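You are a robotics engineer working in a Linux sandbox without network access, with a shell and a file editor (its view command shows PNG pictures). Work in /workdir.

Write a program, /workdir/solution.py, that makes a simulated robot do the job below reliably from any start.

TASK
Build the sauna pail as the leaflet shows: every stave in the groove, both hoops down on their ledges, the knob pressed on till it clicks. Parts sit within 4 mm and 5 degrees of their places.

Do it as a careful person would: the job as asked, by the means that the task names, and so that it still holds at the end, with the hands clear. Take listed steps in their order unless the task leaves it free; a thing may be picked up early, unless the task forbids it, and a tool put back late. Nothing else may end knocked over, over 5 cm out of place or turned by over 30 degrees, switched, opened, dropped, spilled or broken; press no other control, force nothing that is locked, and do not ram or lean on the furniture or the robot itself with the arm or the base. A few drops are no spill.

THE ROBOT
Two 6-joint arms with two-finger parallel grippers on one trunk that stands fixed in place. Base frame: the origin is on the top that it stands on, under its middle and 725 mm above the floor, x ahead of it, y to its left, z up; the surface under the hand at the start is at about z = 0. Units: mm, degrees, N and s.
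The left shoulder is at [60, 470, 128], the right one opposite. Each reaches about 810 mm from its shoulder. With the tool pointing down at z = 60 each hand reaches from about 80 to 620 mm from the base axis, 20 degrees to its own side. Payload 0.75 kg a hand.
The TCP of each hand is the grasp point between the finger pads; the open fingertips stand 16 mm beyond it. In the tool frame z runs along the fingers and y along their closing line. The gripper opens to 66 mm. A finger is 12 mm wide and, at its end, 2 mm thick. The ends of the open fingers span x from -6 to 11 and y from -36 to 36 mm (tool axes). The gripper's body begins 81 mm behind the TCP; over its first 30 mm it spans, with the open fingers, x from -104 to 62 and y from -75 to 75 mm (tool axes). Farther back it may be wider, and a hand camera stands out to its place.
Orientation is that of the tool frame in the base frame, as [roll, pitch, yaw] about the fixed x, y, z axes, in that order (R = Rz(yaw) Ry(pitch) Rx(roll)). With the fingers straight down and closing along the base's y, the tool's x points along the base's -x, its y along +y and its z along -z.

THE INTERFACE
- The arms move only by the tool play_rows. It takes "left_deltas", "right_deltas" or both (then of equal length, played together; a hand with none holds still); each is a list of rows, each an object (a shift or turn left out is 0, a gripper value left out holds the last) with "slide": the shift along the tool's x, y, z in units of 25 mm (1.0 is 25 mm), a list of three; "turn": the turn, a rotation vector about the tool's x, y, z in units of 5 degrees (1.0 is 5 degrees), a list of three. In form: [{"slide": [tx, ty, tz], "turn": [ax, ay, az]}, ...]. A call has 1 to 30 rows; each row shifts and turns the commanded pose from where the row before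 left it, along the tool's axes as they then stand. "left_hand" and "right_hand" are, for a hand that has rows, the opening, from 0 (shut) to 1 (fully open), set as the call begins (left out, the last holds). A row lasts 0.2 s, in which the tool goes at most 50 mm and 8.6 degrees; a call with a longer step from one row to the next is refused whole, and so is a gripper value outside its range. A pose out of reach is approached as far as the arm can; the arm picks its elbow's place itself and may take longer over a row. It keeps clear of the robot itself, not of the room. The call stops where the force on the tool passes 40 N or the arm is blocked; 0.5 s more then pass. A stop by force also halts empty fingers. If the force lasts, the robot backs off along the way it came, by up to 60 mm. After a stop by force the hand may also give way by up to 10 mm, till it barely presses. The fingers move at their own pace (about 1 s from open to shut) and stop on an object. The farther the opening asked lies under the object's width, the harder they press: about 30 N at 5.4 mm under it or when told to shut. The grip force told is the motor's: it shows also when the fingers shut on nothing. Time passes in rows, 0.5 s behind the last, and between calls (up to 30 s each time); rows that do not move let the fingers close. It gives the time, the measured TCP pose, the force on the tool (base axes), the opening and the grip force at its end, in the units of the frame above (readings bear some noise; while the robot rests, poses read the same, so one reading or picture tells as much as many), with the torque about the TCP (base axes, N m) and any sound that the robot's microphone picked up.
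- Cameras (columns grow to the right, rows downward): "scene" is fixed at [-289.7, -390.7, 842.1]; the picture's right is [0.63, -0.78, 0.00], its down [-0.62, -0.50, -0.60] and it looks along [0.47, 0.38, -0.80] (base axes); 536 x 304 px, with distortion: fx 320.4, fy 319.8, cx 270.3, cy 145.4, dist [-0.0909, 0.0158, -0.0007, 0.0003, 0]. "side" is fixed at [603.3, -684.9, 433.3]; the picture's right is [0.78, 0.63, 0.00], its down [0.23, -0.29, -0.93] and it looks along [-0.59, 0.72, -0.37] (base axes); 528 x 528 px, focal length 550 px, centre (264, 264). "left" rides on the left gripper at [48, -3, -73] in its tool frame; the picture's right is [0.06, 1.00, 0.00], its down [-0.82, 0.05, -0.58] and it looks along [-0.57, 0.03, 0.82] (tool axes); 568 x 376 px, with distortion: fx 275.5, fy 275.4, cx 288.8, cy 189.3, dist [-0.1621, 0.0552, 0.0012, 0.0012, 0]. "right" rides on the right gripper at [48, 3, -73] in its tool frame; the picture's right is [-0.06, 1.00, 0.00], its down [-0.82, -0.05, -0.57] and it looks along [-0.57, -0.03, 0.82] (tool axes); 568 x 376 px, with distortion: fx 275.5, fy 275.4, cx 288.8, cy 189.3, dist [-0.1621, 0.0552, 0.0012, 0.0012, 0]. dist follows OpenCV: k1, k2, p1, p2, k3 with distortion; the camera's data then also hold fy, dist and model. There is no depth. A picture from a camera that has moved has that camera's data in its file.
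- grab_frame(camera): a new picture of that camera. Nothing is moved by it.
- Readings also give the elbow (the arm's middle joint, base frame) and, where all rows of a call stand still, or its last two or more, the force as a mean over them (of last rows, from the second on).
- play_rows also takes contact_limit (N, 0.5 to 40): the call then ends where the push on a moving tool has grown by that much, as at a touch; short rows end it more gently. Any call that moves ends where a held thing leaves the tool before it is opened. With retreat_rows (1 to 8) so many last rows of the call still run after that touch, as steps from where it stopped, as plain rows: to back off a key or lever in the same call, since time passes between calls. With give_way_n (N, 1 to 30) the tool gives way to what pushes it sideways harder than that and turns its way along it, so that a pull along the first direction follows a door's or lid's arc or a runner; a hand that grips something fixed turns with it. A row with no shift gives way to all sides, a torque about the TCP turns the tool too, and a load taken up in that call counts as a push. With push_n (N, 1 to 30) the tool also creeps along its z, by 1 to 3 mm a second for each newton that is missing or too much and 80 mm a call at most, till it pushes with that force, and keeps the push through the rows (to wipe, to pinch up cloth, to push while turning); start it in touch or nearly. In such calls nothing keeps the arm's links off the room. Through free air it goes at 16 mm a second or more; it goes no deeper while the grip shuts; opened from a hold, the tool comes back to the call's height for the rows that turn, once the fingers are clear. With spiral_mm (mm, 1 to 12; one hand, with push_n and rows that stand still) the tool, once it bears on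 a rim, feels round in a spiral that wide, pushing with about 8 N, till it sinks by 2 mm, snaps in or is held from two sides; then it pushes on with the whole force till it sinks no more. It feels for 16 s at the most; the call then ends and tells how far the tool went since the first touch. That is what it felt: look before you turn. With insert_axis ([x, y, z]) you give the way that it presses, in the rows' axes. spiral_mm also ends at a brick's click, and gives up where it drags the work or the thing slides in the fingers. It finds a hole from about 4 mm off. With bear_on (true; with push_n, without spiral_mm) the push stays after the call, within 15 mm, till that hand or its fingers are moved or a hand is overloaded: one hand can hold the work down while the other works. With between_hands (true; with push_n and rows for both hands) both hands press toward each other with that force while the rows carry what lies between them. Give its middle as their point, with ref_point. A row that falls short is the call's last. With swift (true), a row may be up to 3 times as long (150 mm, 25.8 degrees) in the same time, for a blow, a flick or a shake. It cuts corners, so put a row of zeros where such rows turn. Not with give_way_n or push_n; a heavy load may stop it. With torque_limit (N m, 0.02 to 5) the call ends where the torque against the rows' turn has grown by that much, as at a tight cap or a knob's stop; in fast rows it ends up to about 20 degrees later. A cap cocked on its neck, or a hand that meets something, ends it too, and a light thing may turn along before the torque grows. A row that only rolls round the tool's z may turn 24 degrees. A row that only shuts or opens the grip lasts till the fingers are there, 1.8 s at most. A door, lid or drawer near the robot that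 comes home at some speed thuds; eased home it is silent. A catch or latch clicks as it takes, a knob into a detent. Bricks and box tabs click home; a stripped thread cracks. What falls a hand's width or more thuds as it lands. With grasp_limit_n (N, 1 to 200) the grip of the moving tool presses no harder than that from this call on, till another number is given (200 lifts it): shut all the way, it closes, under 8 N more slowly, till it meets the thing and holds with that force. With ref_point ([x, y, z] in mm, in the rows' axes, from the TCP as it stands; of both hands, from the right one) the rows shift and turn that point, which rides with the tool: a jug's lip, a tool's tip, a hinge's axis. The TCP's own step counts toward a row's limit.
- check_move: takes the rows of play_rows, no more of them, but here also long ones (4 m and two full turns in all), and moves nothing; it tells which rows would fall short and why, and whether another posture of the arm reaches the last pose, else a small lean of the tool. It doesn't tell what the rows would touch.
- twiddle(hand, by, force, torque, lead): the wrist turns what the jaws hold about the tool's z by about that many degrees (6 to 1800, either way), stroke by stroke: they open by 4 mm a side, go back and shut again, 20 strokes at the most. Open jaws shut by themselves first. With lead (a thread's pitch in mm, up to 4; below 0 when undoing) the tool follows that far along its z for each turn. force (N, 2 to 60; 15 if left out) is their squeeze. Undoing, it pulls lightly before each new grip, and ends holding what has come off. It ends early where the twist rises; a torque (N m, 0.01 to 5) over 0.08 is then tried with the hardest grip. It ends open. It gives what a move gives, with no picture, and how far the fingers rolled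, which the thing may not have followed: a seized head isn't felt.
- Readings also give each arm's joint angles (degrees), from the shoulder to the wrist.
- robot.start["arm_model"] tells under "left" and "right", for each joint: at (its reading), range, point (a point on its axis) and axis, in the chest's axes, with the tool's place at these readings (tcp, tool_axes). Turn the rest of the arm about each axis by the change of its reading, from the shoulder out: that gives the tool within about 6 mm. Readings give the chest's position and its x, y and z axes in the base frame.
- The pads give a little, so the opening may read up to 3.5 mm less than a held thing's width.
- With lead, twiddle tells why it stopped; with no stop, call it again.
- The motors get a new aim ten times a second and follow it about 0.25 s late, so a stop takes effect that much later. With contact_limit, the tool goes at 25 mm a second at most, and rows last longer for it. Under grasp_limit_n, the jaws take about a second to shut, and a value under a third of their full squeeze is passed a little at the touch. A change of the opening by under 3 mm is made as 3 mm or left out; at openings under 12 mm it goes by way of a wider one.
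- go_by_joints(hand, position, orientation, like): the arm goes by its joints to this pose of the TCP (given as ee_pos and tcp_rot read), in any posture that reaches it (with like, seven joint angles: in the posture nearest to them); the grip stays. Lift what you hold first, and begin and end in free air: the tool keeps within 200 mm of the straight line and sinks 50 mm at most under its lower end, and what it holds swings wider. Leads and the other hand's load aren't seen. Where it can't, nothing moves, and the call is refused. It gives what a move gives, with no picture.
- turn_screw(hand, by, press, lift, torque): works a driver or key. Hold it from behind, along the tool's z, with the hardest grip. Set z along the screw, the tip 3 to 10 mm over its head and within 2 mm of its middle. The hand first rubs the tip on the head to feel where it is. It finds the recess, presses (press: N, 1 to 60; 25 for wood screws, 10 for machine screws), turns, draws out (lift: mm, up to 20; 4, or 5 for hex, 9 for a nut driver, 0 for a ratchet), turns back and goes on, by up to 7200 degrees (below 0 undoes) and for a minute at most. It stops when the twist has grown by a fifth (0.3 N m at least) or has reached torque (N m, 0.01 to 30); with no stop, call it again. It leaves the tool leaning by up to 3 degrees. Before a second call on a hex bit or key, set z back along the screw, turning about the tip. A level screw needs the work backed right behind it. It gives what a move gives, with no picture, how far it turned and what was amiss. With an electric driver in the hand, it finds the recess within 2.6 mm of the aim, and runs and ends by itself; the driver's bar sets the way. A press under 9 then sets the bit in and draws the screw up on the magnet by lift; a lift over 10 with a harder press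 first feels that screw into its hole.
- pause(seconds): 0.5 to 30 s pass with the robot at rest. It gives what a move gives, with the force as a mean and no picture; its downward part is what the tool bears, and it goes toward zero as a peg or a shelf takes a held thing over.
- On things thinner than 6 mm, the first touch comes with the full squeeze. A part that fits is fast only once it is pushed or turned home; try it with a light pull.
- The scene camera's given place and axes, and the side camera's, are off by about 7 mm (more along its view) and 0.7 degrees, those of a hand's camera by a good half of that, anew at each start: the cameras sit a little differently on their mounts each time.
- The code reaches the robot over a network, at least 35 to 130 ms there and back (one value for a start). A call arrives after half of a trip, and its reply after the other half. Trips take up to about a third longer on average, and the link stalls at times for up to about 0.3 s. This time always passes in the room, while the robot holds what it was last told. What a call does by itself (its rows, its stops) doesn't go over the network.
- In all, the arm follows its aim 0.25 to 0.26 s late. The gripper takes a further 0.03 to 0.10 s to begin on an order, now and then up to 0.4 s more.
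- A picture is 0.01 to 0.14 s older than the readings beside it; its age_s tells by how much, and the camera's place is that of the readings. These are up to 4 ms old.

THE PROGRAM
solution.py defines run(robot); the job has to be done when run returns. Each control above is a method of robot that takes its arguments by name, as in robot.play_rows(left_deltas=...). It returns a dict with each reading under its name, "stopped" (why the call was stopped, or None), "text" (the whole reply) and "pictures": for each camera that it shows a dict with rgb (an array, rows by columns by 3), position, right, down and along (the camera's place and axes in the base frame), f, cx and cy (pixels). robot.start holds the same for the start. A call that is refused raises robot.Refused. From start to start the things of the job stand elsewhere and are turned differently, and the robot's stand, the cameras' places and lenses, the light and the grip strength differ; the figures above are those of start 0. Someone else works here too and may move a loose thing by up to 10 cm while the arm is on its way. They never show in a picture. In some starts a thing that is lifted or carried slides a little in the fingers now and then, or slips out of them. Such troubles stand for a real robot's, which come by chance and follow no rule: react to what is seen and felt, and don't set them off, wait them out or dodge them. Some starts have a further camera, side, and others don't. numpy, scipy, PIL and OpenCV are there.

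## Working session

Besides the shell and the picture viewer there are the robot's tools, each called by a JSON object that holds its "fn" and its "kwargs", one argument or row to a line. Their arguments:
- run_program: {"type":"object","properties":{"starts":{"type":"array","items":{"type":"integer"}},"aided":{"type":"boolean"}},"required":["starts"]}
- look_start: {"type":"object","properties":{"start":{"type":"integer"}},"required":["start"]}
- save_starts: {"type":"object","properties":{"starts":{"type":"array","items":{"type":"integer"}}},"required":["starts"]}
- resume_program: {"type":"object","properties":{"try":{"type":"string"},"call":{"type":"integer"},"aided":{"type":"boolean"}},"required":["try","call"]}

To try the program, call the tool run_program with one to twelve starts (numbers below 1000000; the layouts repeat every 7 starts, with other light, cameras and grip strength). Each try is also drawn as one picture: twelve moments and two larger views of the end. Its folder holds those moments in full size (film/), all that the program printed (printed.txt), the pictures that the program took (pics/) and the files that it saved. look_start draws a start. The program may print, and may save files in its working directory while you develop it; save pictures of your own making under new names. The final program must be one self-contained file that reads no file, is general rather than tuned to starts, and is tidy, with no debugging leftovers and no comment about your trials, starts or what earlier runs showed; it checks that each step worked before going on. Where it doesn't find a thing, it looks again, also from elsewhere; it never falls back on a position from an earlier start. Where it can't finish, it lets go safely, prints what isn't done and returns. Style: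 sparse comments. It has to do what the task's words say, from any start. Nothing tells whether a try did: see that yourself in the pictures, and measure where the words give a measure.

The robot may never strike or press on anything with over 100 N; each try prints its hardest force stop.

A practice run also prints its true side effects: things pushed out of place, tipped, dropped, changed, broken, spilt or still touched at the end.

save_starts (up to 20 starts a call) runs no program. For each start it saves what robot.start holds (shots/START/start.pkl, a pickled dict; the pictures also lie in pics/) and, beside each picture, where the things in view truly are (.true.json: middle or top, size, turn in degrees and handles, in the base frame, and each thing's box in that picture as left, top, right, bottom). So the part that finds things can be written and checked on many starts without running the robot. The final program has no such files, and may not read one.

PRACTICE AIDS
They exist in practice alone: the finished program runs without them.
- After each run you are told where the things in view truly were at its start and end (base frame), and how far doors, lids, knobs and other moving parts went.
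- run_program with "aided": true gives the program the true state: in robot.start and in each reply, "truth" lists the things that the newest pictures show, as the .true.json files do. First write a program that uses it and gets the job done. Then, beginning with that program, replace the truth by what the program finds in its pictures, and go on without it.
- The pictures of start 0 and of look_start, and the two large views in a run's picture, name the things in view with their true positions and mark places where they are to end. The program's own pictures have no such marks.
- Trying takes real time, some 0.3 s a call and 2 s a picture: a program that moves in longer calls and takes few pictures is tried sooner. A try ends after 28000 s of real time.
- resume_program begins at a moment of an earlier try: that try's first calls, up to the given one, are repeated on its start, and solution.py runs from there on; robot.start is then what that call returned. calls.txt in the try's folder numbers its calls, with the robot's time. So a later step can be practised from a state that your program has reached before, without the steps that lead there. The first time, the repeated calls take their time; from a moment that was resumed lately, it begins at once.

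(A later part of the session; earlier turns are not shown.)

View /workdir/pics/m.png

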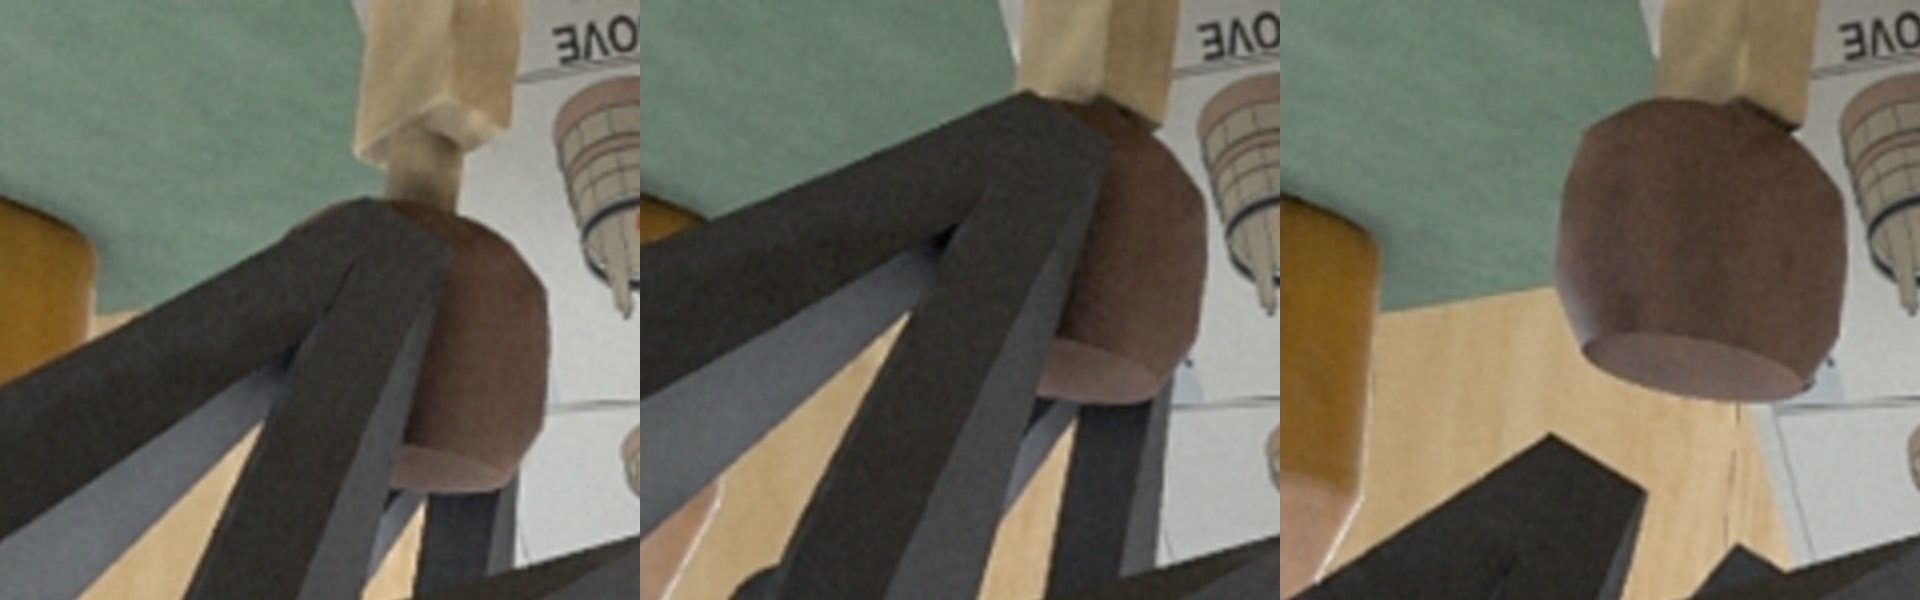

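```bash
cd /workdir; ls; ls dev dev/src; wc -l dev/src/*; cat dev/src/00_head.py dev/src/10_arm.py
```

```text
dev
pics
runs
shots
solution.py
start0
dev:
a1.py
a2.py
a3.py
a4.py
a5.py
a6.py
a7.py
a8.py
b.sh
base0.py
base1.py
build.py
crop.py
d1.py
g1.py
g2.py
g3.py
kin.py
last.sh
lib.py
mont.py
off.py
plot.py
sh.py
src
t1.py
t2.py
t3.py
t4.py
t5.py
t6.py
t7.py
t8.py
vis1.py
x0.py
x1.py
x2.py
x3.py
x4.py
x5.py
x6.py

dev/src:
00_head.py
10_arm.py
20_view.py
30_shapes.py
40_find.py
50_cell.py
60_hoops.py
70_knob.py
  103 dev/src/00_head.py
  207 dev/src/10_arm.py
  223 dev/src/20_view.py
   75 dev/src/30_shapes.py
  164 dev/src/40_find.py
  274 dev/src/50_cell.py
  101 dev/src/60_hoops.py
   69 dev/src/70_knob.py
 1216 total
"""Builds the sauna pail: handle stave, eleven staves, copper hoop, black hoop, knob."""
import copy
import itertools
import pickle  #DBG

import cv2
import numpy as np
from scipy.spatial import ConvexHull
from scipy.spatial.transform import Rotation

np.set_printoptions(precision=2, suppress=True, linewidth=200)  #DBG
LOG = []  #DBG
NOTES = []  #DBG
CALLS = [0]  #DBG
def note(*a): NOTES.append(' '.join('%.2f' % x if isinstance(x, float) else str(x) for x in a))  #DBG


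class Trouble(Exception):
    """A step that did not work."""


# ---------------------------------------------------------------- geometry

UP = np.array([0., 0., 1.])
DOWN = np.diag([-1., 1., -1.])


def vec(*a):
    return np.array(a, float)


def norm(v):
    return float(np.linalg.norm(v))


def unit(v):
    return v / np.linalg.norm(v, axis=-1, keepdims=True)


def heading(a):
    return vec(np.cos(np.radians(a)), np.sin(np.radians(a)), 0)


def bearing(v):
    return float(np.degrees(np.arctan2(v[1], v[0])))


def wrap(a, period=360.):
    return (a + period / 2) % period - period / 2


def rot_x(a):
    c, s = np.cos(np.radians(a)), np.sin(np.radians(a))
    return np.array([[1, 0, 0], [0, c, -s], [0, s, c]])


def rot_y(a):
    c, s = np.cos(np.radians(a)), np.sin(np.radians(a))
    return np.array([[c, 0, s], [0, 1, 0], [-s, 0, c]])


def rot_z(a):
    c, s = np.cos(np.radians(a)), np.sin(np.radians(a))
    return np.array([[c, -s, 0], [s, c, 0], [0, 0, 1]])


def rot_of(v):
    return cv2.Rodrigues(np.radians(np.asarray(v, float)))[0]


def turn_of(R):
    return np.degrees(Rotation.from_matrix(R).as_rotvec())


class Pose:
    def __init__(self, p=(0, 0, 0), R=np.eye(3)):
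        self.p, self.R = np.array(p, float), R

    def __matmul__(self, other):
        return Pose(self(other.p), self.R @ other.R)

    def __call__(self, points):
        return np.asarray(points) @ self.R.T + self.p

    def inv(self):
        return Pose(-self.R.T @ self.p, self.R.T)

    def shifted(self, d):
        return Pose(self.p + d, self.R)

    def nudged(self, x):
        """Shifted by x[:3] and turned by x[3:], both in its own axes."""
        return self @ Pose(x[:3], rot_of(x[3:6]))

    def towards(self, other, t):
        return Pose(self.p + t * (other.p - self.p), self.R @ rot_of(t * turn_of(self.R.T @ other.R)))

    def gap(self, other):
        return norm(other.p - self.p), norm(turn_of(self.R.T @ other.R))


def standing(x, y, z, yaw):
    return Pose((x, y, z), rot_z(yaw))


# ---------------------------------------------------------------- arms

UPPER_ARM, FOREARM, HAND = vec(59.55, 0, 300), 300., 199.8
JOINT_LOW = vec(-60, -100, 26, -170, 5, -171)
JOINT_HIGH = vec(76.0, 66, 174, 170, 122, 171)  # farther in, the waist meets the robot's body
FULL_OPEN = 66.


class Arm:
    """One arm. Poses are true ones: the joint readings plus the calibrated offsets."""

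    def __init__(self, robot, name):
        self.robot, self.name = robot, name
        self.side = 1 if name == 'left' else -1
        start = robot.start
        self.shoulder = vec(*start['arm_model'][name]['point'][1]) + vec(*start['chest position'])
        self.offsets = np.zeros(6)
        self.opening = FULL_OPEN
        self.read(start)
        self.command = self.reading
        self.stated_mount = self.reading.inv() @ picture_pose(start['pictures'][name])
        self.mount = self.stated_mount

    def forward(self, q, jacobian=False):
        s = -self.side
        waist = rot_z(s * q[0])
        elbow = self.shoulder + waist @ rot_y(q[1]) @ UPPER_ARM
        fore = waist @ rot_y(q[1] + q[2])
        wrist = elbow + FOREARM * fore[:, 2]
        hand = fore @ rot_z(s * q[3]) @ rot_y(q[4])
        pose = Pose(wrist + HAND * hand[:, 2], hand @ rot_z(s * q[5]))
        if not jacobian:
            return pose
        axes = np.array([s * UP, waist[:, 1], waist[:, 1], s * fore[:, 2], hand[:, 1], s * hand[:, 2]])
        levers = pose.p - np.array([self.shoulder, self.shoulder, elbow, wrist, wrist, wrist])
        return pose, np.vstack([np.radians(np.cross(axes, levers)).T, axes.T])

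    def inverse(self, pose):
        s = -self.side
        w = pose.p - HAND * pose.R[:, 2] - self.shoulder
        upper, lean = norm(UPPER_ARM), np.degrees(np.arctan2(UPPER_ARM[0], UPPER_ARM[2]))
        bend = np.arccos(np.clip((w @ w - upper ** 2 - FOREARM ** 2) / (2 * upper * FOREARM), -1, 1))
        shoulder = np.degrees(np.arctan2(norm(w[:2]), w[2])
                              - np.arctan2(FOREARM * np.sin(bend), upper + FOREARM * np.cos(bend))) - lean
        elbow = np.degrees(bend) + lean
        M = (rot_z(bearing(w)) @ rot_y(shoulder + elbow)).T @ pose.R
        return vec(s * bearing(w), shoulder, elbow, s * bearing(M[:2, 2]),
                   np.degrees(np.arccos(np.clip(M[2, 2], -1, 1))), s * bearing((-M[2, 0], M[2, 1])))

    def joints_for(self, pose):
        return self.inverse(pose) - self.offsets

    def slack(self, pose):
        """Degrees left to the nearest joint limit; below 0 where the pose is out of reach."""
        q = self.joints_for(pose)
        return float(min((q - JOINT_LOW).min(), (JOINT_HIGH - q).min()))

    @property
    def pose(self):
        return self.forward(self.q + self.offsets)

    def read(self, reply):
        key = self.name + '_'
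        self.reply = reply
        self.reading = Pose(reply[key + 'ee_pos'],
                            Rotation.from_euler('xyz', reply[key + 'tcp_rot'], degrees=True).as_matrix())
        self.width = reply[key + 'width']
        q = vec(*reply[key + 'joint angles'])[[0, 1, 3, 4, 5, 6]]
        pose, J = self.forward(q, True)
        miss = np.r_[self.reading.p - pose.p, turn_of(self.reading.R @ pose.R.T), np.zeros(6)]
        weight = np.r_[[.5] * 3, [1.] * 9]
        self.q = q + np.linalg.lstsq(np.vstack([J, np.eye(6)]) * weight[:, None], miss * weight, rcond=None)[0]

    @staticmethod
    def lags(q):
        """How far friction and weight leave each joint from its command, moving up and moving down in angle."""
        load = np.sin(np.radians(q[1] + 11))
        return vec(-.14, .55 * load - .1, .15, -.1, -.28, -.18), vec(.15, 1.4 * load + 1.55, .8, .11, .05, .17)

    def commands_for(self, path):
        """Commanded poses that make the joints follow the path in spite of their friction."""
        held = self.inverse(self.command)
        rising, falling = self.lags(self.q)
        lag = np.clip(self.q - held, rising - .3, falling + .3)
        at, commands = self.q, []
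        for i, q in enumerate(path):
            step = q - at
            rising, falling = self.lags(q)
            lag = np.where(step > .04, rising, np.where(step < -.04, falling, lag))
            if i == 0 and abs(at - lag - held).max() > .8:
                commands.append(at - lag)
            at = np.where(abs(step) > .04, q, at)
            commands.append(at - lag)
        return [self.forward(np.minimum(q, JOINT_HIGH + .5)) for q in commands]

    def rows_to(self, commands):
        """Rows in the steps that the robot rounds them to, each with the commanded pose it leads to."""
        rows, last = [], self.command
        for goal in commands:
            shift, turn = last.gap(goal)
            parts, begin = int(max(shift / 48, turn / 8.3)) + 1, last
            for i in range(1, parts + 1):
                delta = last.inv() @ begin.towards(goal, i / parts)
                step = np.r_[delta.p.round(1), turn_of(delta.R).round(2)]
                last = last.nudged(step)
                rows.append(({'slide': (step[:3] / 25).tolist(), 'turn': (step[3:] / 5).tolist()}, last))
        return rows

    def take(self, reply, command):
        """Takes in a reply. Returns whether the rows ran to their end."""
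        self.read(reply)
        short = any(line.startswith(self.name + ' hand out of reach') for line in reply['text'].split('\n'))
        done = not (reply['stopped'] or short)
        self.command = command if done else self.reading
        LOG.append(dict(kind='move', h=self.name, q=self.q, rep={k: v for k, v in reply.items() if k not in ('pictures', 'truth')}, cmd=(command.p, command.R)))  #DBG
        if not done: note('   !!', self.name, [l for l in reply['text'].split('\n') if 'stopped' in l or 'reach' in l])  #DBG
        return done

    def send(self, commands, rest=1, opening=None, **options):
        rows = self.rows_to(commands + [commands[-1]] * rest)
        if opening is not None:
            self.opening = opening
        options[self.name + '_hand'] = self.opening / FULL_OPEN
        for i in range(0, len(rows), 30):
            part = rows[i:i + 30]
            reply = self.robot.play_rows(**{self.name + '_deltas': [row for row, _ in part]}, **options)
            if not self.take(reply, part[-1][1]):
                return False
        return True

    def jump(self, goal):
        """By the robot's own planner, after which the commanded pose is known exactly."""
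        q = self.joints_for(goal)
        command = self.forward(q)
        reply = self.robot.go_by_joints(
            hand=self.name, position=command.p.tolist(), like=np.insert(q, 2, 0).tolist(),
            orientation=Rotation.from_matrix(command.R).as_euler('xyz', degrees=True).tolist())
        return self.take(reply, command)

    def path(self, goals, step=20.):
        """Joint angles along straight lines through the goals, rolling the way round that the wrist allows."""
        last, path = self.pose, []
        for goal in goals:
            change = self.joints_for(goal) - self.joints_for(last)
            roll = self.side * (change[5] - change[0])
            unrolled = Pose(goal.p, rot_z(-roll) @ goal.R)
            shift, turn = last.gap(unrolled)
            n = int(max(shift / step, (turn + abs(roll)) / min(7., step / 2))) + 1
            for t in np.arange(1, n + 1) / n:
                between = last.towards(unrolled, t)
                path.append(self.joints_for(Pose(between.p, rot_z(t * roll) @ between.R)))
            last = goal
        return path

    def line(self, *goals, step=20., **options):
        path = self.path(goals, step)
        if min(min((q - JOINT_LOW).min(), (JOINT_HIGH - q).min()) for q in path) < -1: note('   !! path beyond limits', np.min(path, 0), np.max(path, 0))  #DBG
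        return self.send(self.commands_for(path), **options)

    def within_reach(self, pose, toward):
        """The pose, drawn level toward a point as far as needed."""
        way = (toward - pose.p) * (1, 1, 0)
        return next((p for p in (pose.shifted(t * way) for t in np.linspace(0, 1, 30)) if self.slack(p) > 2), pose.shifted(way))

    def grip(self, opening, rest=5, **options):
        self.send([self.command], rest=rest, opening=opening, **options)
        return self.width

    def inch(self, goal, point, shift, gain=.5, **options):
        """A small shift that also takes out a share of what a point of the tool now misses of its goal."""
        miss = goal(point) - self.pose(point)
        sweep = np.radians(-self.side * np.cross(UP, self.pose(point) - self.shoulder))  # per degree of the waist
        sideways = miss @ unit(sweep)
        rising, falling = self.lags(self.q)
        play = self.q[0] - self.inverse(self.command)[0] - (rising if sideways > 0 else falling)[0]
        play *= .7 * (abs(sideways) > .35 and abs(play) > .08)
        done = self.send([self.command.shifted(shift + gain * miss + play * sweep)], rest=2, **options)
        note('     inch', shift, '->', self.pose(point) - goal(point) - shift, turn_of(self.pose.R @ goal.R.T))  #DBG
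        return done

    def lower(self, goal, point, heights):
        """To the first height above the goal, then down to the others in short, corrected steps."""
        self.line(goal.shifted(heights[0] * UP), step=10, rest=2)
        for i, (high, low) in enumerate(zip(heights, heights[1:])):
            self.inch(goal.shifted(high * UP), point, (low - high) * UP, .5 if i else .8)

    def press(self, depth, step=3., give=.4):
        """Down by at most the depth, till the tool follows a step by less than a share of it. Tells if it did."""
        for _ in range(int(np.ceil(depth / step))):
            before = self.pose.p[2]
            done = self.send([self.command.shifted(-step * UP)], rest=1)
            note('     press', before - self.pose.p[2], self.pose.p, self.reply[self.name + '_force'])  #DBG
            if not done or before - self.pose.p[2] < give * step:
                return True
        return False

    def look(self):
        picture = self.robot.grab_frame(camera=self.name)['pictures'][self.name]
        view = View(picture)
        self.q = view.q = self.inverse(view.pose @ self.stated_mount.inv())
        view.pose = self.pose @ self.mount
        view.fingers = [(FINGERS[s], self.pose @ Pose((0, s * self.width / 2, 0))) for s in (1, -1)]
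        LOG.append(dict(kind='pic', h=self.name, pic=picture, q=view.q, width=self.width, pose=(view.pose.p, view.pose.R), off=self.offsets, mount=(self.mount.p, self.mount.R), smount=(self.stated_mount.p, self.stated_mount.R), n=len(NOTES)))  #DBG
        view.n = len(LOG) - 1; note('   pic', len(LOG) - 1, self.name, 'call', CALLS[0])  #DBG
        return view
```

```bash
cd /workdir; cat dev/src/20_view.py dev/src/30_shapes.py
```

```text
# ---------------------------------------------------------------- pictures

BRIGHT = vec(1, 1, 1) / 3


def picture_pose(picture):
    axes = np.array([picture['right'], picture['down'], picture['along']], float).T
    return Pose(picture['position'], Rotation.from_matrix(axes).as_matrix())


def sample(image, uv):
    flat = np.asarray(uv, np.float32).reshape(-1, 2)
    grid = np.resize(flat, (len(flat) // 1024 + 1, 1024, 2)) if len(flat) else np.zeros((1, 1, 2), np.float32)
    values = cv2.remap(image, grid, None, cv2.INTER_LINEAR, borderMode=cv2.BORDER_REPLICATE)
    return values.reshape(-1, *image.shape[2:])[:len(flat)].reshape(*uv.shape[:-1], *image.shape[2:])


class View:
    def __init__(self, picture):
        self.rgb = np.asarray(picture['rgb'], np.float32)
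        self.pose = picture_pose(picture)
        self.focal = vec(picture['f'], picture.get('fy', picture['f']))
        self.middle = vec(picture['cx'], picture['cy'])
        self.dist = vec(*picture.get('dist', [0] * 5))
        self.size = vec(self.rgb.shape[1], self.rgb.shape[0])
        self.smooth = cv2.GaussianBlur(self.rgb, (0, 0), .7)
        self.fingers = []

    def project(self, points, pose=None):
        pose = pose or self.pose
        c = (np.asarray(points) - pose.p) @ pose.R
        z = np.maximum(c[..., 2], 1.)
        x, y = c[..., 0] / z, c[..., 1] / z
        r = np.minimum(x * x + y * y, 3.)
        k1, k2, p1, p2, k3 = self.dist
        d = 1 + r * (k1 + r * (k2 + r * k3))
        return self.middle + self.focal * np.stack([x * d + 2 * p1 * x * y + p2 * (r + 2 * x * x),
                                                    y * d + p1 * (r + 2 * y * y) + 2 * p2 * x * y], -1)

    def inside(self, uv, margin=3):
        return np.all((uv > margin) & (uv < self.size - 1 - margin), axis=-1)

    def hidden(self, points, others=()):
        mask = ~self.inside(self.project(points))
        for shape, pose in [*self.fingers, *others]:
            back = pose.inv()
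            mask[~mask] = shape.hides(back(points[~mask]), back(self.pose.p), shape.margin)
        return mask


class Shape:
    """Points on a thing's edges with the two faces that meet there, and the convex blocks that it is made of.

    A thing with a tint is known by its silhouette, being that way off the colour around it.
    The tops of a pale thing are brighter than what lies around them.
    """

    def __init__(self, *hulls, pitch=4., tint=None, pale=True, margin=.8):
        self.margin, self.tint, self.pale = margin, tint, pale and tint is None
        self.rows = np.zeros((0, 4, 3))
        hulls = [ConvexHull(corners) for corners in hulls]
        self.blocks = [np.unique(hull.equations.round(4), axis=0) for hull in hulls]
        for hull in hulls:
            for i, facet in enumerate(hull.simplices):
                for k, j in enumerate(hull.neighbors[i]):
                    faces = hull.equations[[i, j], :3]
                    if i < j and faces[0] @ faces[1] < .9999:
                        self.add_line(*hull.points[np.delete(facet, k)], *faces, pitch)
        for block in self.blocks:
            point, _, first, second = self.rows.transpose(1, 0, 2)
            covered = [((point + .3 * (a - 1.5 * b)) @ block[:, :3].T + block[:, 3]).max(1) < 0
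                       for a, b in ((first, second), (second, first))]
            self.rows = self.rows[~(covered[0] | covered[1]) | ((first * second).sum(1) > .6)]

    @staticmethod
    def joined(parts):
        whole = Shape(tint=parts[0][0].tint)
        for shape, pose in parts:
            rows = shape.rows @ pose.R.T
            rows[:, 0] += pose.p
            whole.rows = np.concatenate([whole.rows, rows])
            for block in shape.blocks:
                normals = block[:, :3] @ pose.R.T
                whole.blocks.append(np.c_[normals, block[:, 3] - normals @ pose.p])
        return whole

    def only(self, keep):
        part = copy.copy(self)
        part.rows = self.rows[keep(self.rows[:, 0])]
        return part

    def add_line(self, a, b, first, second, pitch):
        n = max(1, round(norm(b - a) / pitch))
        rows = [[a + (b - a) * (i + .5) / n, unit(b - a), first, second] for i in range(n)]
        self.rows = np.concatenate([self.rows, rows])

    def add_circle(self, radius, z, outward, upward, pitch=5.):
        for a in np.linspace(0, 360, round(2 * np.pi * radius / pitch), endpoint=False):
            row = [radius * heading(a) + z * UP, heading(a + 90), upward * UP, outward * heading(a)]
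            self.rows = np.concatenate([self.rows, [row]])
        return self

    def hides(self, points, eye, margin):
        mask = np.zeros(len(points), bool)
        for block in self.blocks:
            near, far = points @ block[:, :3].T + block[:, 3] - margin, block[:, :3] @ eye + block[:, 3] - margin
            t = near / (near - far + 1e-9)
            enter, leave = np.where(near > 0, t, 0).max(1), np.where(far > 0, t, 1).min(1)
            mask |= (enter < leave) & ~((near > 0) & (far > 0)).any(1)
        return mask


class Outline:
    """The edges of a shape that a view should show."""

    def __init__(self, view, shape, pose, others=(), above=-np.inf):
        self.view = view
        point, tangent, first, second = shape.rows.transpose(1, 0, 2)
        eye = pose.inv()(view.pose.p)
        a, b = (unit(eye - point) * first).sum(1), (unit(eye - point) * second).sum(1)
        sharp = ((first * second).sum(1) < .6) & (shape.tint is None)
        keep = ((a * b < 0) | (sharp & (np.minimum(a, b) > .12))) & (pose(point)[:, 2] > above)
        keep[keep] = ~shape.hides(point[keep], eye, -.05)
        keep[keep] = ~view.hidden(pose(point[keep]), others)
        uv = view.project(pose(point))
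        along = view.project(pose(point + .2 * tangent)) - uv
        keep &= np.linalg.norm(along, axis=1) > .03
        self.points, uv, along = point[keep], uv[keep], unit(along[keep])
        self.across = along[:, ::-1] * (-1, 1)
        top = (np.maximum(first[:, 2], second[:, 2]) > .99)[keep] & shape.pale
        out = (first + second)[keep] - np.outer(top, UP)
        self.across *= np.sign(((view.project(pose(self.points + .2 * out)) - uv) * self.across).sum(1))[:, None]
        self.signed, self.tint = (top, BRIGHT) if shape.tint is None else (np.ones_like(top), shape.tint)

    def contrast(self, uv, half=1.):
        shape = (-1,) + (1,) * (uv.ndim - 2)
        across = self.across.reshape(*shape, 2)
        step = sample(self.view.smooth, uv - half * across) - sample(self.view.smooth, uv + half * across)
        return np.where(self.signed.reshape(shape), step @ self.tint, np.linalg.norm(step, axis=-1) / 3 ** .5)

    def match(self, pose, reach):
        uv = self.view.project(pose(self.points))
        steps = np.arange(-reach - .5, reach + .6, .5)
        at, along = uv[:, None] + self.across[:, None] * steps[:, None], self.across[:, None, ::-1] * (-1, 1)
        c = sum(self.contrast(at + k * along) for k in (-1, 0, 1)) / 3
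        low, mid, high = c[:, :-2], c[:, 1:-1], c[:, 2:]
        merit = np.sqrt(np.maximum(mid, 0)) * ((mid >= low) & (mid > high)) * np.exp(-(steps[1:-1] / reach) ** 2)
        best = np.arange(len(uv)), merit.argmax(1)
        bend = np.minimum(low[best] - 2 * mid[best] + high[best], -1e-6)
        shift = steps[1:-1][best[1]] + np.clip(.25 * (low[best] - high[best]) / bend, -.5, .5)
        self.found = uv + self.across * shift[:, None]
        self.weight = np.clip((mid[best] - 4) / 20, 0, 1) * (merit[best] > 0)

    def misses(self, pose):
        return ((self.view.project(pose(self.points)) - self.found) * self.across).sum(1)


def solve(residuals, x, sigma, weight=1., scale=np.inf, rounds=4):
    """Robust least squares in which each unknown is also drawn to 0 by its sigma. Gives the covariance too."""
    x, prior = np.array(x, float), np.diag(1 / np.asarray(sigma, float) ** 2)
    for _ in range(rounds):
        r = residuals(x)
        J = np.array([residuals(x + d) - r for d in np.eye(len(x)) * .01]) / .01
        weighted = J * weight / (1 + (r / scale) ** 2)
        spread = np.linalg.inv(weighted @ J.T + prior)
        x -= spread @ (weighted @ r + prior @ x)
    return x, spread


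class Fit:
    """A thing's pose fitted to its edges in a view. sigma: how well the guess is known, in its own axes."""

    def __init__(self, view, shapes, guess, sigma, others=(), above=-np.inf, reaches=(5, 3, 2, 1.5), start=None):
        x = np.zeros(6)
        if start:
            x = np.r_[(guess.inv() @ start).p, turn_of(guess.R.T @ start.R)]
        for reach in reaches:
            outlines = [Outline(view, shape, guess.nudged(x), others, above) for shape in shapes]
            for outline in outlines:
                outline.match(guess.nudged(x), reach)
            weight = np.concatenate([outline.weight for outline in outlines])

            def misses(x):
                return np.concatenate([outline.misses(guess.nudged(x)) for outline in outlines])
            x, self.spread = solve(misses, x, sigma, 2 * weight, reach / 3, rounds=3)
        self.pose, self.outlines = guess.nudged(x), outlines
        self.count = int(((abs(misses(x)) < .8) & (weight > .15)).sum())
        self.share = self.count / max(len(weight), 1)
        if hasattr(view, 'n'): LOG.append(dict(kind='fit', n=view.n, uv=np.concatenate([view.project(self.pose(o.points)) for o in outlines]), miss=misses(x), weight=weight, pose=(self.pose.p, self.pose.R), guess=(guess.p, guess.R)))  #DBG

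    def doubt(self, point=(0, 0, 0)):
        """Standard deviation of a point's place, along the shape's own axes."""
        J = np.hstack([np.eye(3), np.radians(np.cross(np.eye(3), point)).T])
        return np.sqrt(np.diag(J @ self.spread @ J.T))


def slid(view, shape, pose, span, others=(), above=-np.inf, turns=(0,)):
    """The pose, shifted over the table and turned, at which the shape's edges have the most contrast."""
    outline = Outline(view, shape, pose, others, above)
    if not len(outline.points):
        return pose
    grain = norm(pose(outline.points.mean(0)) - view.pose.p) / view.focal[0]
    ticks = np.arange(-span, span + .01, max(2 * grain, span / 16))
    shifts = np.stack([*np.meshgrid(ticks, ticks), np.zeros((len(ticks),) * 2)], -1).reshape(-1, 3)
    best = []
    for turn in turns:
        turned = Pose(pose.p, rot_z(turn) @ pose.R)
        uv = view.project(turned(outline.points)[:, None] + shifts)
        score = (np.sqrt(np.clip(outline.contrast(uv, max(1.5, np.diff(ticks)[0] / grain * .7)), 0, 90))
                 * view.inside(uv)).mean(0)
        best.append((score.max(), turned.shifted(shifts[score.argmax()])))
    return max(best, key=lambda b: b[0])[1]


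def best_of(view, shape, poses, others=()):
    """Of poses that show the same edges as the first, the one at which these have the most contrast."""
    outline = Outline(view, shape, poses[0], others)
    if not len(outline.points):
        return poses[0]
    uv = view.project(np.stack([pose(outline.points) for pose in poses], 1))
    return poses[(np.sqrt(np.clip(outline.contrast(uv, 1.8), 0, 90)) * view.inside(uv)).mean(0).argmax()]


# ---------------------------------------------------------------- the parts and the fingers

RIM_Z, FLOOR_Z, DISC_APOTHEM, RING_OUTER = 32., 6., 74.7, 95.
STAVE_INNER, STAVE_HEIGHT, STAVE_HALF_ANGLE = 75., 128., 14.8
STAVE_STEPS = ((0, 58, 90.75), (58, 98, 87.9), (98, STAVE_HEIGHT, 85.))  # from, to, outer radius
NECK_Z, PEG_Z, PEG_X = 185., 197., 4.35
RACK_Z = 12.
HOOP_HEIGHT, HOOP_WALL = 18., 2.4
SLOT_RADIUS, TOP_Z = 75.1, FLOOR_Z + STAVE_HEIGHT
KNOB_HEIGHT = 28.
COPPER, BLACK = vec(.4, -.3, -.4), vec(-.1, -.7, 0)


def prism(outline, low, high):
    return [(x, y, z) for x, y in outline for z in (low, high)]


def box(x, y, z):
    return [(a, b, c) for a in x for b in y for c in z]


def stave_blocks():
    """In the stave's own frame: the foot's inner edge runs along y through the origin, and x points outward."""
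    half = STAVE_INNER * np.tan(np.radians(STAVE_HALF_ANGLE))
    angles = np.linspace(-STAVE_HALF_ANGLE, STAVE_HALF_ANGLE, 7)
    return [prism([(0, half), (0, -half)] + [(r * heading(a))[:2] - (STAVE_INNER, 0) for a in angles], low, high)
            for low, high, r in STAVE_STEPS]


def handle_blocks():
    thick = (0, 2 * PEG_X)
    return [box(thick, (-17.5, 17.5), [STAVE_HEIGHT]) + box(thick, (-11, 11), [150]), box(thick, (-11, 11), (150, NECK_Z)),
            prism([(4 * heading(a))[:2] + (PEG_X, 0) for a in range(0, 360, 30)], NECK_Z, PEG_Z)]


def finger_corners(side, gap=0.):
    corners = np.array([(-1.7, 0, 16), (7.9, 0, 16), (-1.7, 3.2, 16), (7.9, 3.2, 16),
                        (-23.5, 5.9, -45), (17.2, 5.5, -38), (-23.5, 25, -45), (19.2, 25, -38)])
    return (corners + (0, gap / 2, 0)) * (1, side, 1)


def slot(k):
    """A stave's place in the pail's frame, whose origin is the middle of the disc's top."""
    return Pose(R=rot_z(30 * k)) @ Pose((SLOT_RADIUS, 0, FLOOR_Z - RIM_Z))


class Hoop(Shape):
    """In its own frame, whose origin is the middle of its lower edge."""

    def __init__(self, name, radius, ledge, tint):
        super().__init__(tint=tint)
        self.name, self.radius, self.ledge = name, radius, ledge
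        self.add_circle(radius, 17.5, 1, 1).add_circle(radius, .8, 1, -1).add_circle(radius - HOOP_WALL, HOOP_HEIGHT, -1, 1)


COPPER_HOOP, BLACK_HOOP = Hoop('copper hoop', 91.5, 58., COPPER), Hoop('black hoop', 88.5, 98., BLACK)
STAVE = Shape(*stave_blocks(), pitch=3.)
HANDLE = Shape(*stave_blocks(), *handle_blocks(), pitch=3.)
WALL = Shape.joined([(HANDLE.only(lambda p: p[:, 2] > STAVE_HEIGHT + 1), slot(0))] + [
    (STAVE.only(lambda p: (p[:, 2] > STAVE_HEIGHT - .1) & (abs(p[:, 1]) < 18)), slot(k)) for k in range(1, 12)])
WALL.margin = -.5
KNOB = Shape([r * heading(a) + z * UP for r, z in ((10.8, 0), (15.2, 6), (15.6, 21), (12, KNOB_HEIGHT))
              for a in range(0, 360, 12)], pitch=2.5, pale=False)
PEG = Shape.joined([(HANDLE.only(lambda p: p[:, 2] > STAVE_HEIGHT + 1), Pose((-PEG_X, 0, -PEG_Z)))])
DISC = Shape(prism([(DISC_APOTHEM / np.cos(np.radians(15)) * heading(15 + 30 * k))[:2] for k in range(12)],
                   FLOOR_Z - RIM_Z, 0), pitch=4.).only(lambda p: p[:, 2] > -.1)
RING = Shape(tint=COPPER).add_circle(RING_OUTER, 0, 1, 1)
FINGERS = {s: Shape(finger_corners(s), box((-30, 24), (5 * s, 60 * s), (-70, -38)), margin=1.2) for s in (1, -1)}
OPEN_FINGERS = Shape(finger_corners(1, FULL_OPEN), finger_corners(-1, FULL_OPEN),
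                     pitch=2.5, tint=-BRIGHT).only(lambda p: p[:, 2] > -30)
HAND_BODY = np.array(box((-24, 20), (-47, 47), [-42]) + box((-28, 28), (-75, -40, 0, 40, 75), (-75, -111))
                     + box([62], (-14, 14), (-60, -90)) + box((-104, -65), (-25, 25), (-81, -130))
                     + box((-35, 35), (-35, 35), (-150, -200)), float)
```

```bash
cd /workdir; cat dev/src/40_find.py
```

```text
# ---------------------------------------------------------------- finding things

class Plan:
    """A view redrawn from above, for things at one height."""

    def __init__(self, view, middle, span, z, grain):
        ticks = np.arange(-span, span + .01, grain)
        self.grain = grain
        self.points = np.stack([*np.meshgrid(middle[0] + ticks, middle[1] + ticks), np.full((len(ticks),) * 2, z)], -1)
        self.rgb = sample(view.smooth, view.project(self.points))
        self.seen = ~view.hidden(self.points.reshape(-1, 3)).reshape(self.rgb.shape[:2])
        self.seen &= unit(self.points - view.pose.p) @ view.pose.R[:, 2] > .5

    def kernel_points(self, span):
        ticks = np.arange(-(span // self.grain), span // self.grain + 1) * self.grain
        return np.stack(np.meshgrid(ticks, ticks), -1)

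    def mean(self, values, kernel, needed=.5):
        """The mean of the values under the kernel at each place; nan where too little of it is in view."""
        kernel = np.float32(kernel / kernel.sum())
        seen, total = (cv2.filter2D(np.float32(a), -1, kernel, borderType=cv2.BORDER_CONSTANT)
                       for a in (self.seen, values * self.seen))
        return np.where(seen > needed, total / np.maximum(seen, .01), np.nan)

    def match(self, shape, turns, middle, span):
        """Where and how turned the shape's edges in this plane best fit edges that are brighter inside."""
        light = cv2.GaussianBlur(np.log(self.rgb.mean(-1) + 20), (0, 0), 1.3 / self.grain)
        slope = np.stack(np.gradient(light, self.grain)[::-1])
        slope = np.float32(slope / (np.linalg.norm(slope, axis=0) + .03) * self.seen)
        point, _, first, second = shape.rows.transpose(1, 0, 2)
        inward, half = -unit((first + second)[:, :2]), int(np.linalg.norm(point[:, :2], axis=1).max() / self.grain) + 2
        found = []
        for turn in turns:
            R, kernel = rot_z(turn)[:2, :2], np.zeros((2 * half + 1, 2 * half + 1, 2), np.float32)
            column, row = (point[:, :2] @ R.T / self.grain + half).round().astype(int).T
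            np.add.at(kernel, (row, column), inward @ R.T / len(point))
            score = sum(cv2.filter2D(slope[i], -1, kernel[..., i], borderType=cv2.BORDER_CONSTANT) for i in (0, 1))
            found.append((*self.best(score, middle, span), turn))
        place, score, turn = max(found, key=lambda f: f[1])
        return Pose(place, rot_z(turn)), score

    def best(self, score, middle, span):
        near = np.linalg.norm(self.points[..., :2] - middle[:2], axis=-1) < span
        score = np.where(near & ~np.isnan(score), score, -1e3)
        at = np.unravel_index(score.argmax(), score.shape)
        return self.points[at], score[at]


def log_colours(rgb):
    """Brightness, red over green and green over blue, which a change of exposure only shifts or leaves alone."""
    r, g, b = np.moveaxis(np.log(rgb + 8), -1, 0)
    return g, r - g, g - b


def spot_disc(view, middle, span, heights=(0,)):
    """Roughly where the bright disc within the copper ring is, and how well it stands out."""
    found = []
    for height in heights:
        plan = Plan(view, middle, span + 100, RIM_Z + height, 2.5)
        light, red, _ = log_colours(plan.rgb)
        r = np.linalg.norm(plan.kernel_points(115), axis=-1)
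        inner, brim, groove, ring, table = (r < 64), (r > 64) & (r < 74), (r > 78) & (r < 88), (r > 84) & (r < 96), r > 102
        score = (np.minimum(plan.mean(light, inner, .4), plan.mean(light, brim, .4)) - plan.mean(light, groove, .4)
                 + plan.mean(red, ring, .4) - plan.mean(red, table & (r < 114), .3))
        found.append(plan.best(score, middle, span))
    return max(found, key=lambda f: f[1])


def fit_disc(view, middle, span, sigma):
    place, score = spot_disc(view, middle, span, sigma[2] * np.linspace(-1.6, 1.6, 5))
    if score > .5:
        guess = slid(view, DISC, Pose(place), 4, turns=range(-15, 15, 5))
        fit = Fit(view, [DISC], guess, sigma, reaches=(9, 7, 5, 3, 2, 1.5))
        if fit.share > .8 and fit.count > 40:
            return fit


def spot_hoop(view, hoop, middle, span):
    plan = Plan(view, middle, span + 115, HOOP_HEIGHT / 2, 2.)
    tone = np.log(plan.rgb + 8) @ hoop.tint
    r = np.linalg.norm(plan.kernel_points(hoop.radius + 22), axis=-1) - hoop.radius + HOOP_WALL / 2
    wall, inside, outside = (plan.mean(tone, abs(r - at) < 3, .4) for at in (0, -13, 13))
    return plan.best(wall - np.maximum(inside, outside), middle, span)


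def fit_hoop(view, hoop, middle, span):
    place, score = spot_hoop(view, hoop, middle, span)
    fit = Fit(view, [hoop], Pose(place * (1, 1, 0)), (5, 5, 1, .3, .3, .01), reaches=(7, 4, 2.5, 1.5))
    note('   hoop', hoop.name, score, fit.share, fit.count, fit.pose.p, turn_of(fit.pose.R))  #DBG
    if score > .08 and fit.share > .5 and fit.count > 60:
        return fit


def spot_knob(view, middle, span):
    plan = Plan(view, middle, span + 40, KNOB_HEIGHT / 2, 2.)
    _, red, yellow = log_colours(plan.rgb)
    tone = red - .5 * yellow
    points = plan.kernel_points(36)
    r, way = np.linalg.norm(points, axis=-1), np.arctan2(points[..., 1], points[..., 0]) // (np.pi / 3)
    around = np.sort(np.nan_to_num([plan.mean(tone, (r > 24) & (r < 34) & (way == i)) for i in range(-3, 3)]), axis=0)
    return plan.best(plan.mean(tone, r < 13, .8) - around[-2], middle, span)


def fit_knob(view, middle, span):
    place, score = spot_knob(view, middle, span)
    fit = Fit(view, [KNOB], Pose(place * (1, 1, 0)), (5, 5, 1.5, .5, .5, .01), reaches=(9, 5, 3, 1.5))
    note('   knob', score, fit.share, fit.count, fit.pose.p, turn_of(fit.pose.R))  #DBG
    if score > .12 and fit.share > .5:
        return fit


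def rack_layout(with_handle):
    """The staves of a rack in its own frame, which lies on their feet and is turned as they are."""
    return [(HANDLE if with_handle and (x, y) == (-50, 30) else STAVE, Pose((x - 5, y, 0)))
            for x in (-50, 0, 50) for y in (30, -30)]


def fit_rack(view, with_handle, middle, span):
    parts = rack_layout(with_handle)
    tops = Shape.joined([part for part in parts if part[0] is STAVE]).only(lambda p: p[:, 2] > STAVE_HEIGHT - .1)
    plan = Plan(view, middle, span + 90, RACK_Z + STAVE_HEIGHT, 1.5)
    pose, score = plan.match(tops, range(-132, -47, 3), middle, span)
    fit = Fit(view, [Shape.joined(parts)], pose.shifted(-STAVE_HEIGHT * UP), (4, 4, 3, .7, .7, 3), above=35)
    note('rack', score, fit.share, fit.count, fit.pose.p, turn_of(fit.pose.R))  #DBG
    if score > .35 and fit.share > .6:
        return fit


def fit_mount(arm, views):
    """Where the hand's camera really sits, from the outline of the open fingers."""
    view = copy.copy(views[0])
    view.smooth = np.sort([v.smooth for v in views], axis=0)[-2:].mean(0)
    view.pose, view.fingers = arm.stated_mount, []
    fit = Fit(view, [OPEN_FINGERS], Pose(), (5, 5, 5, .3, .3, .3), reaches=(45, 30, 20, 12, 6, 3, 2))
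    note('mount', arm.name, fit.share, fit.count, fit.pose.p, turn_of(fit.pose.R))  #DBG
    return fit.pose.inv() @ arm.stated_mount if fit.share > .6 else None


def calibrate(sightings):
    """Joint offsets that bring all sightings (arm, joint readings, disc in the camera's frame) to one place."""
    arms = list(dict.fromkeys(arm for arm, _, _ in sightings))
    arm, q, disc = sightings[0]
    first = arm.forward(q + arm.offsets) @ arm.mount @ disc
    known = np.concatenate([[0, 0, 0]] + [np.r_[arm.offsets, np.zeros(6)] for arm in arms])

    def pail(x):
        return standing(first.p[0] + x[0], first.p[1] + x[1], RIM_Z, bearing(first.R[:, 0]) + x[2])

    def misses(x):
        rows, back = [], pail(x).inv()
        for arm, q, disc in sightings:
            own = x[3 + 12 * arms.index(arm):][:12]
            miss = back @ arm.forward(q + own[:6]) @ arm.mount.nudged(own[6:]) @ disc
            rows.append(np.r_[miss.p / .5, miss.R[:2, 2] / np.radians(.3), wrap(bearing(miss.R[:, 0]), 30) / .2])
        return np.ravel(rows)

    sigma = [100] * 3 + ([2, 2, 2, 4, 4, 6] + [.7] * 3 + [.2] * 3) * len(arms)
    x, _ = solve(misses, known, sigma, rounds=3)
    x, spread = solve(misses, x, sigma, scale=3)
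    note('calib', len(sightings), np.sqrt((misses(x).reshape(-1, 6) ** 2).mean(0)) * vec(.5, .5, .5, .3, .3, .2), pail(x).p, bearing(pail(x).R[:, 0]))  #DBG
    for i, arm in enumerate(arms): note('  ', arm.name, x[3 + 12 * i:][:12], '+-', np.sqrt(np.diag(spread))[3 + 12 * i:][:6])  #DBG
    return pail(x), {arm: x[3 + 12 * i:][:12] for i, arm in enumerate(arms)}, float(np.median(abs(misses(x))))
```

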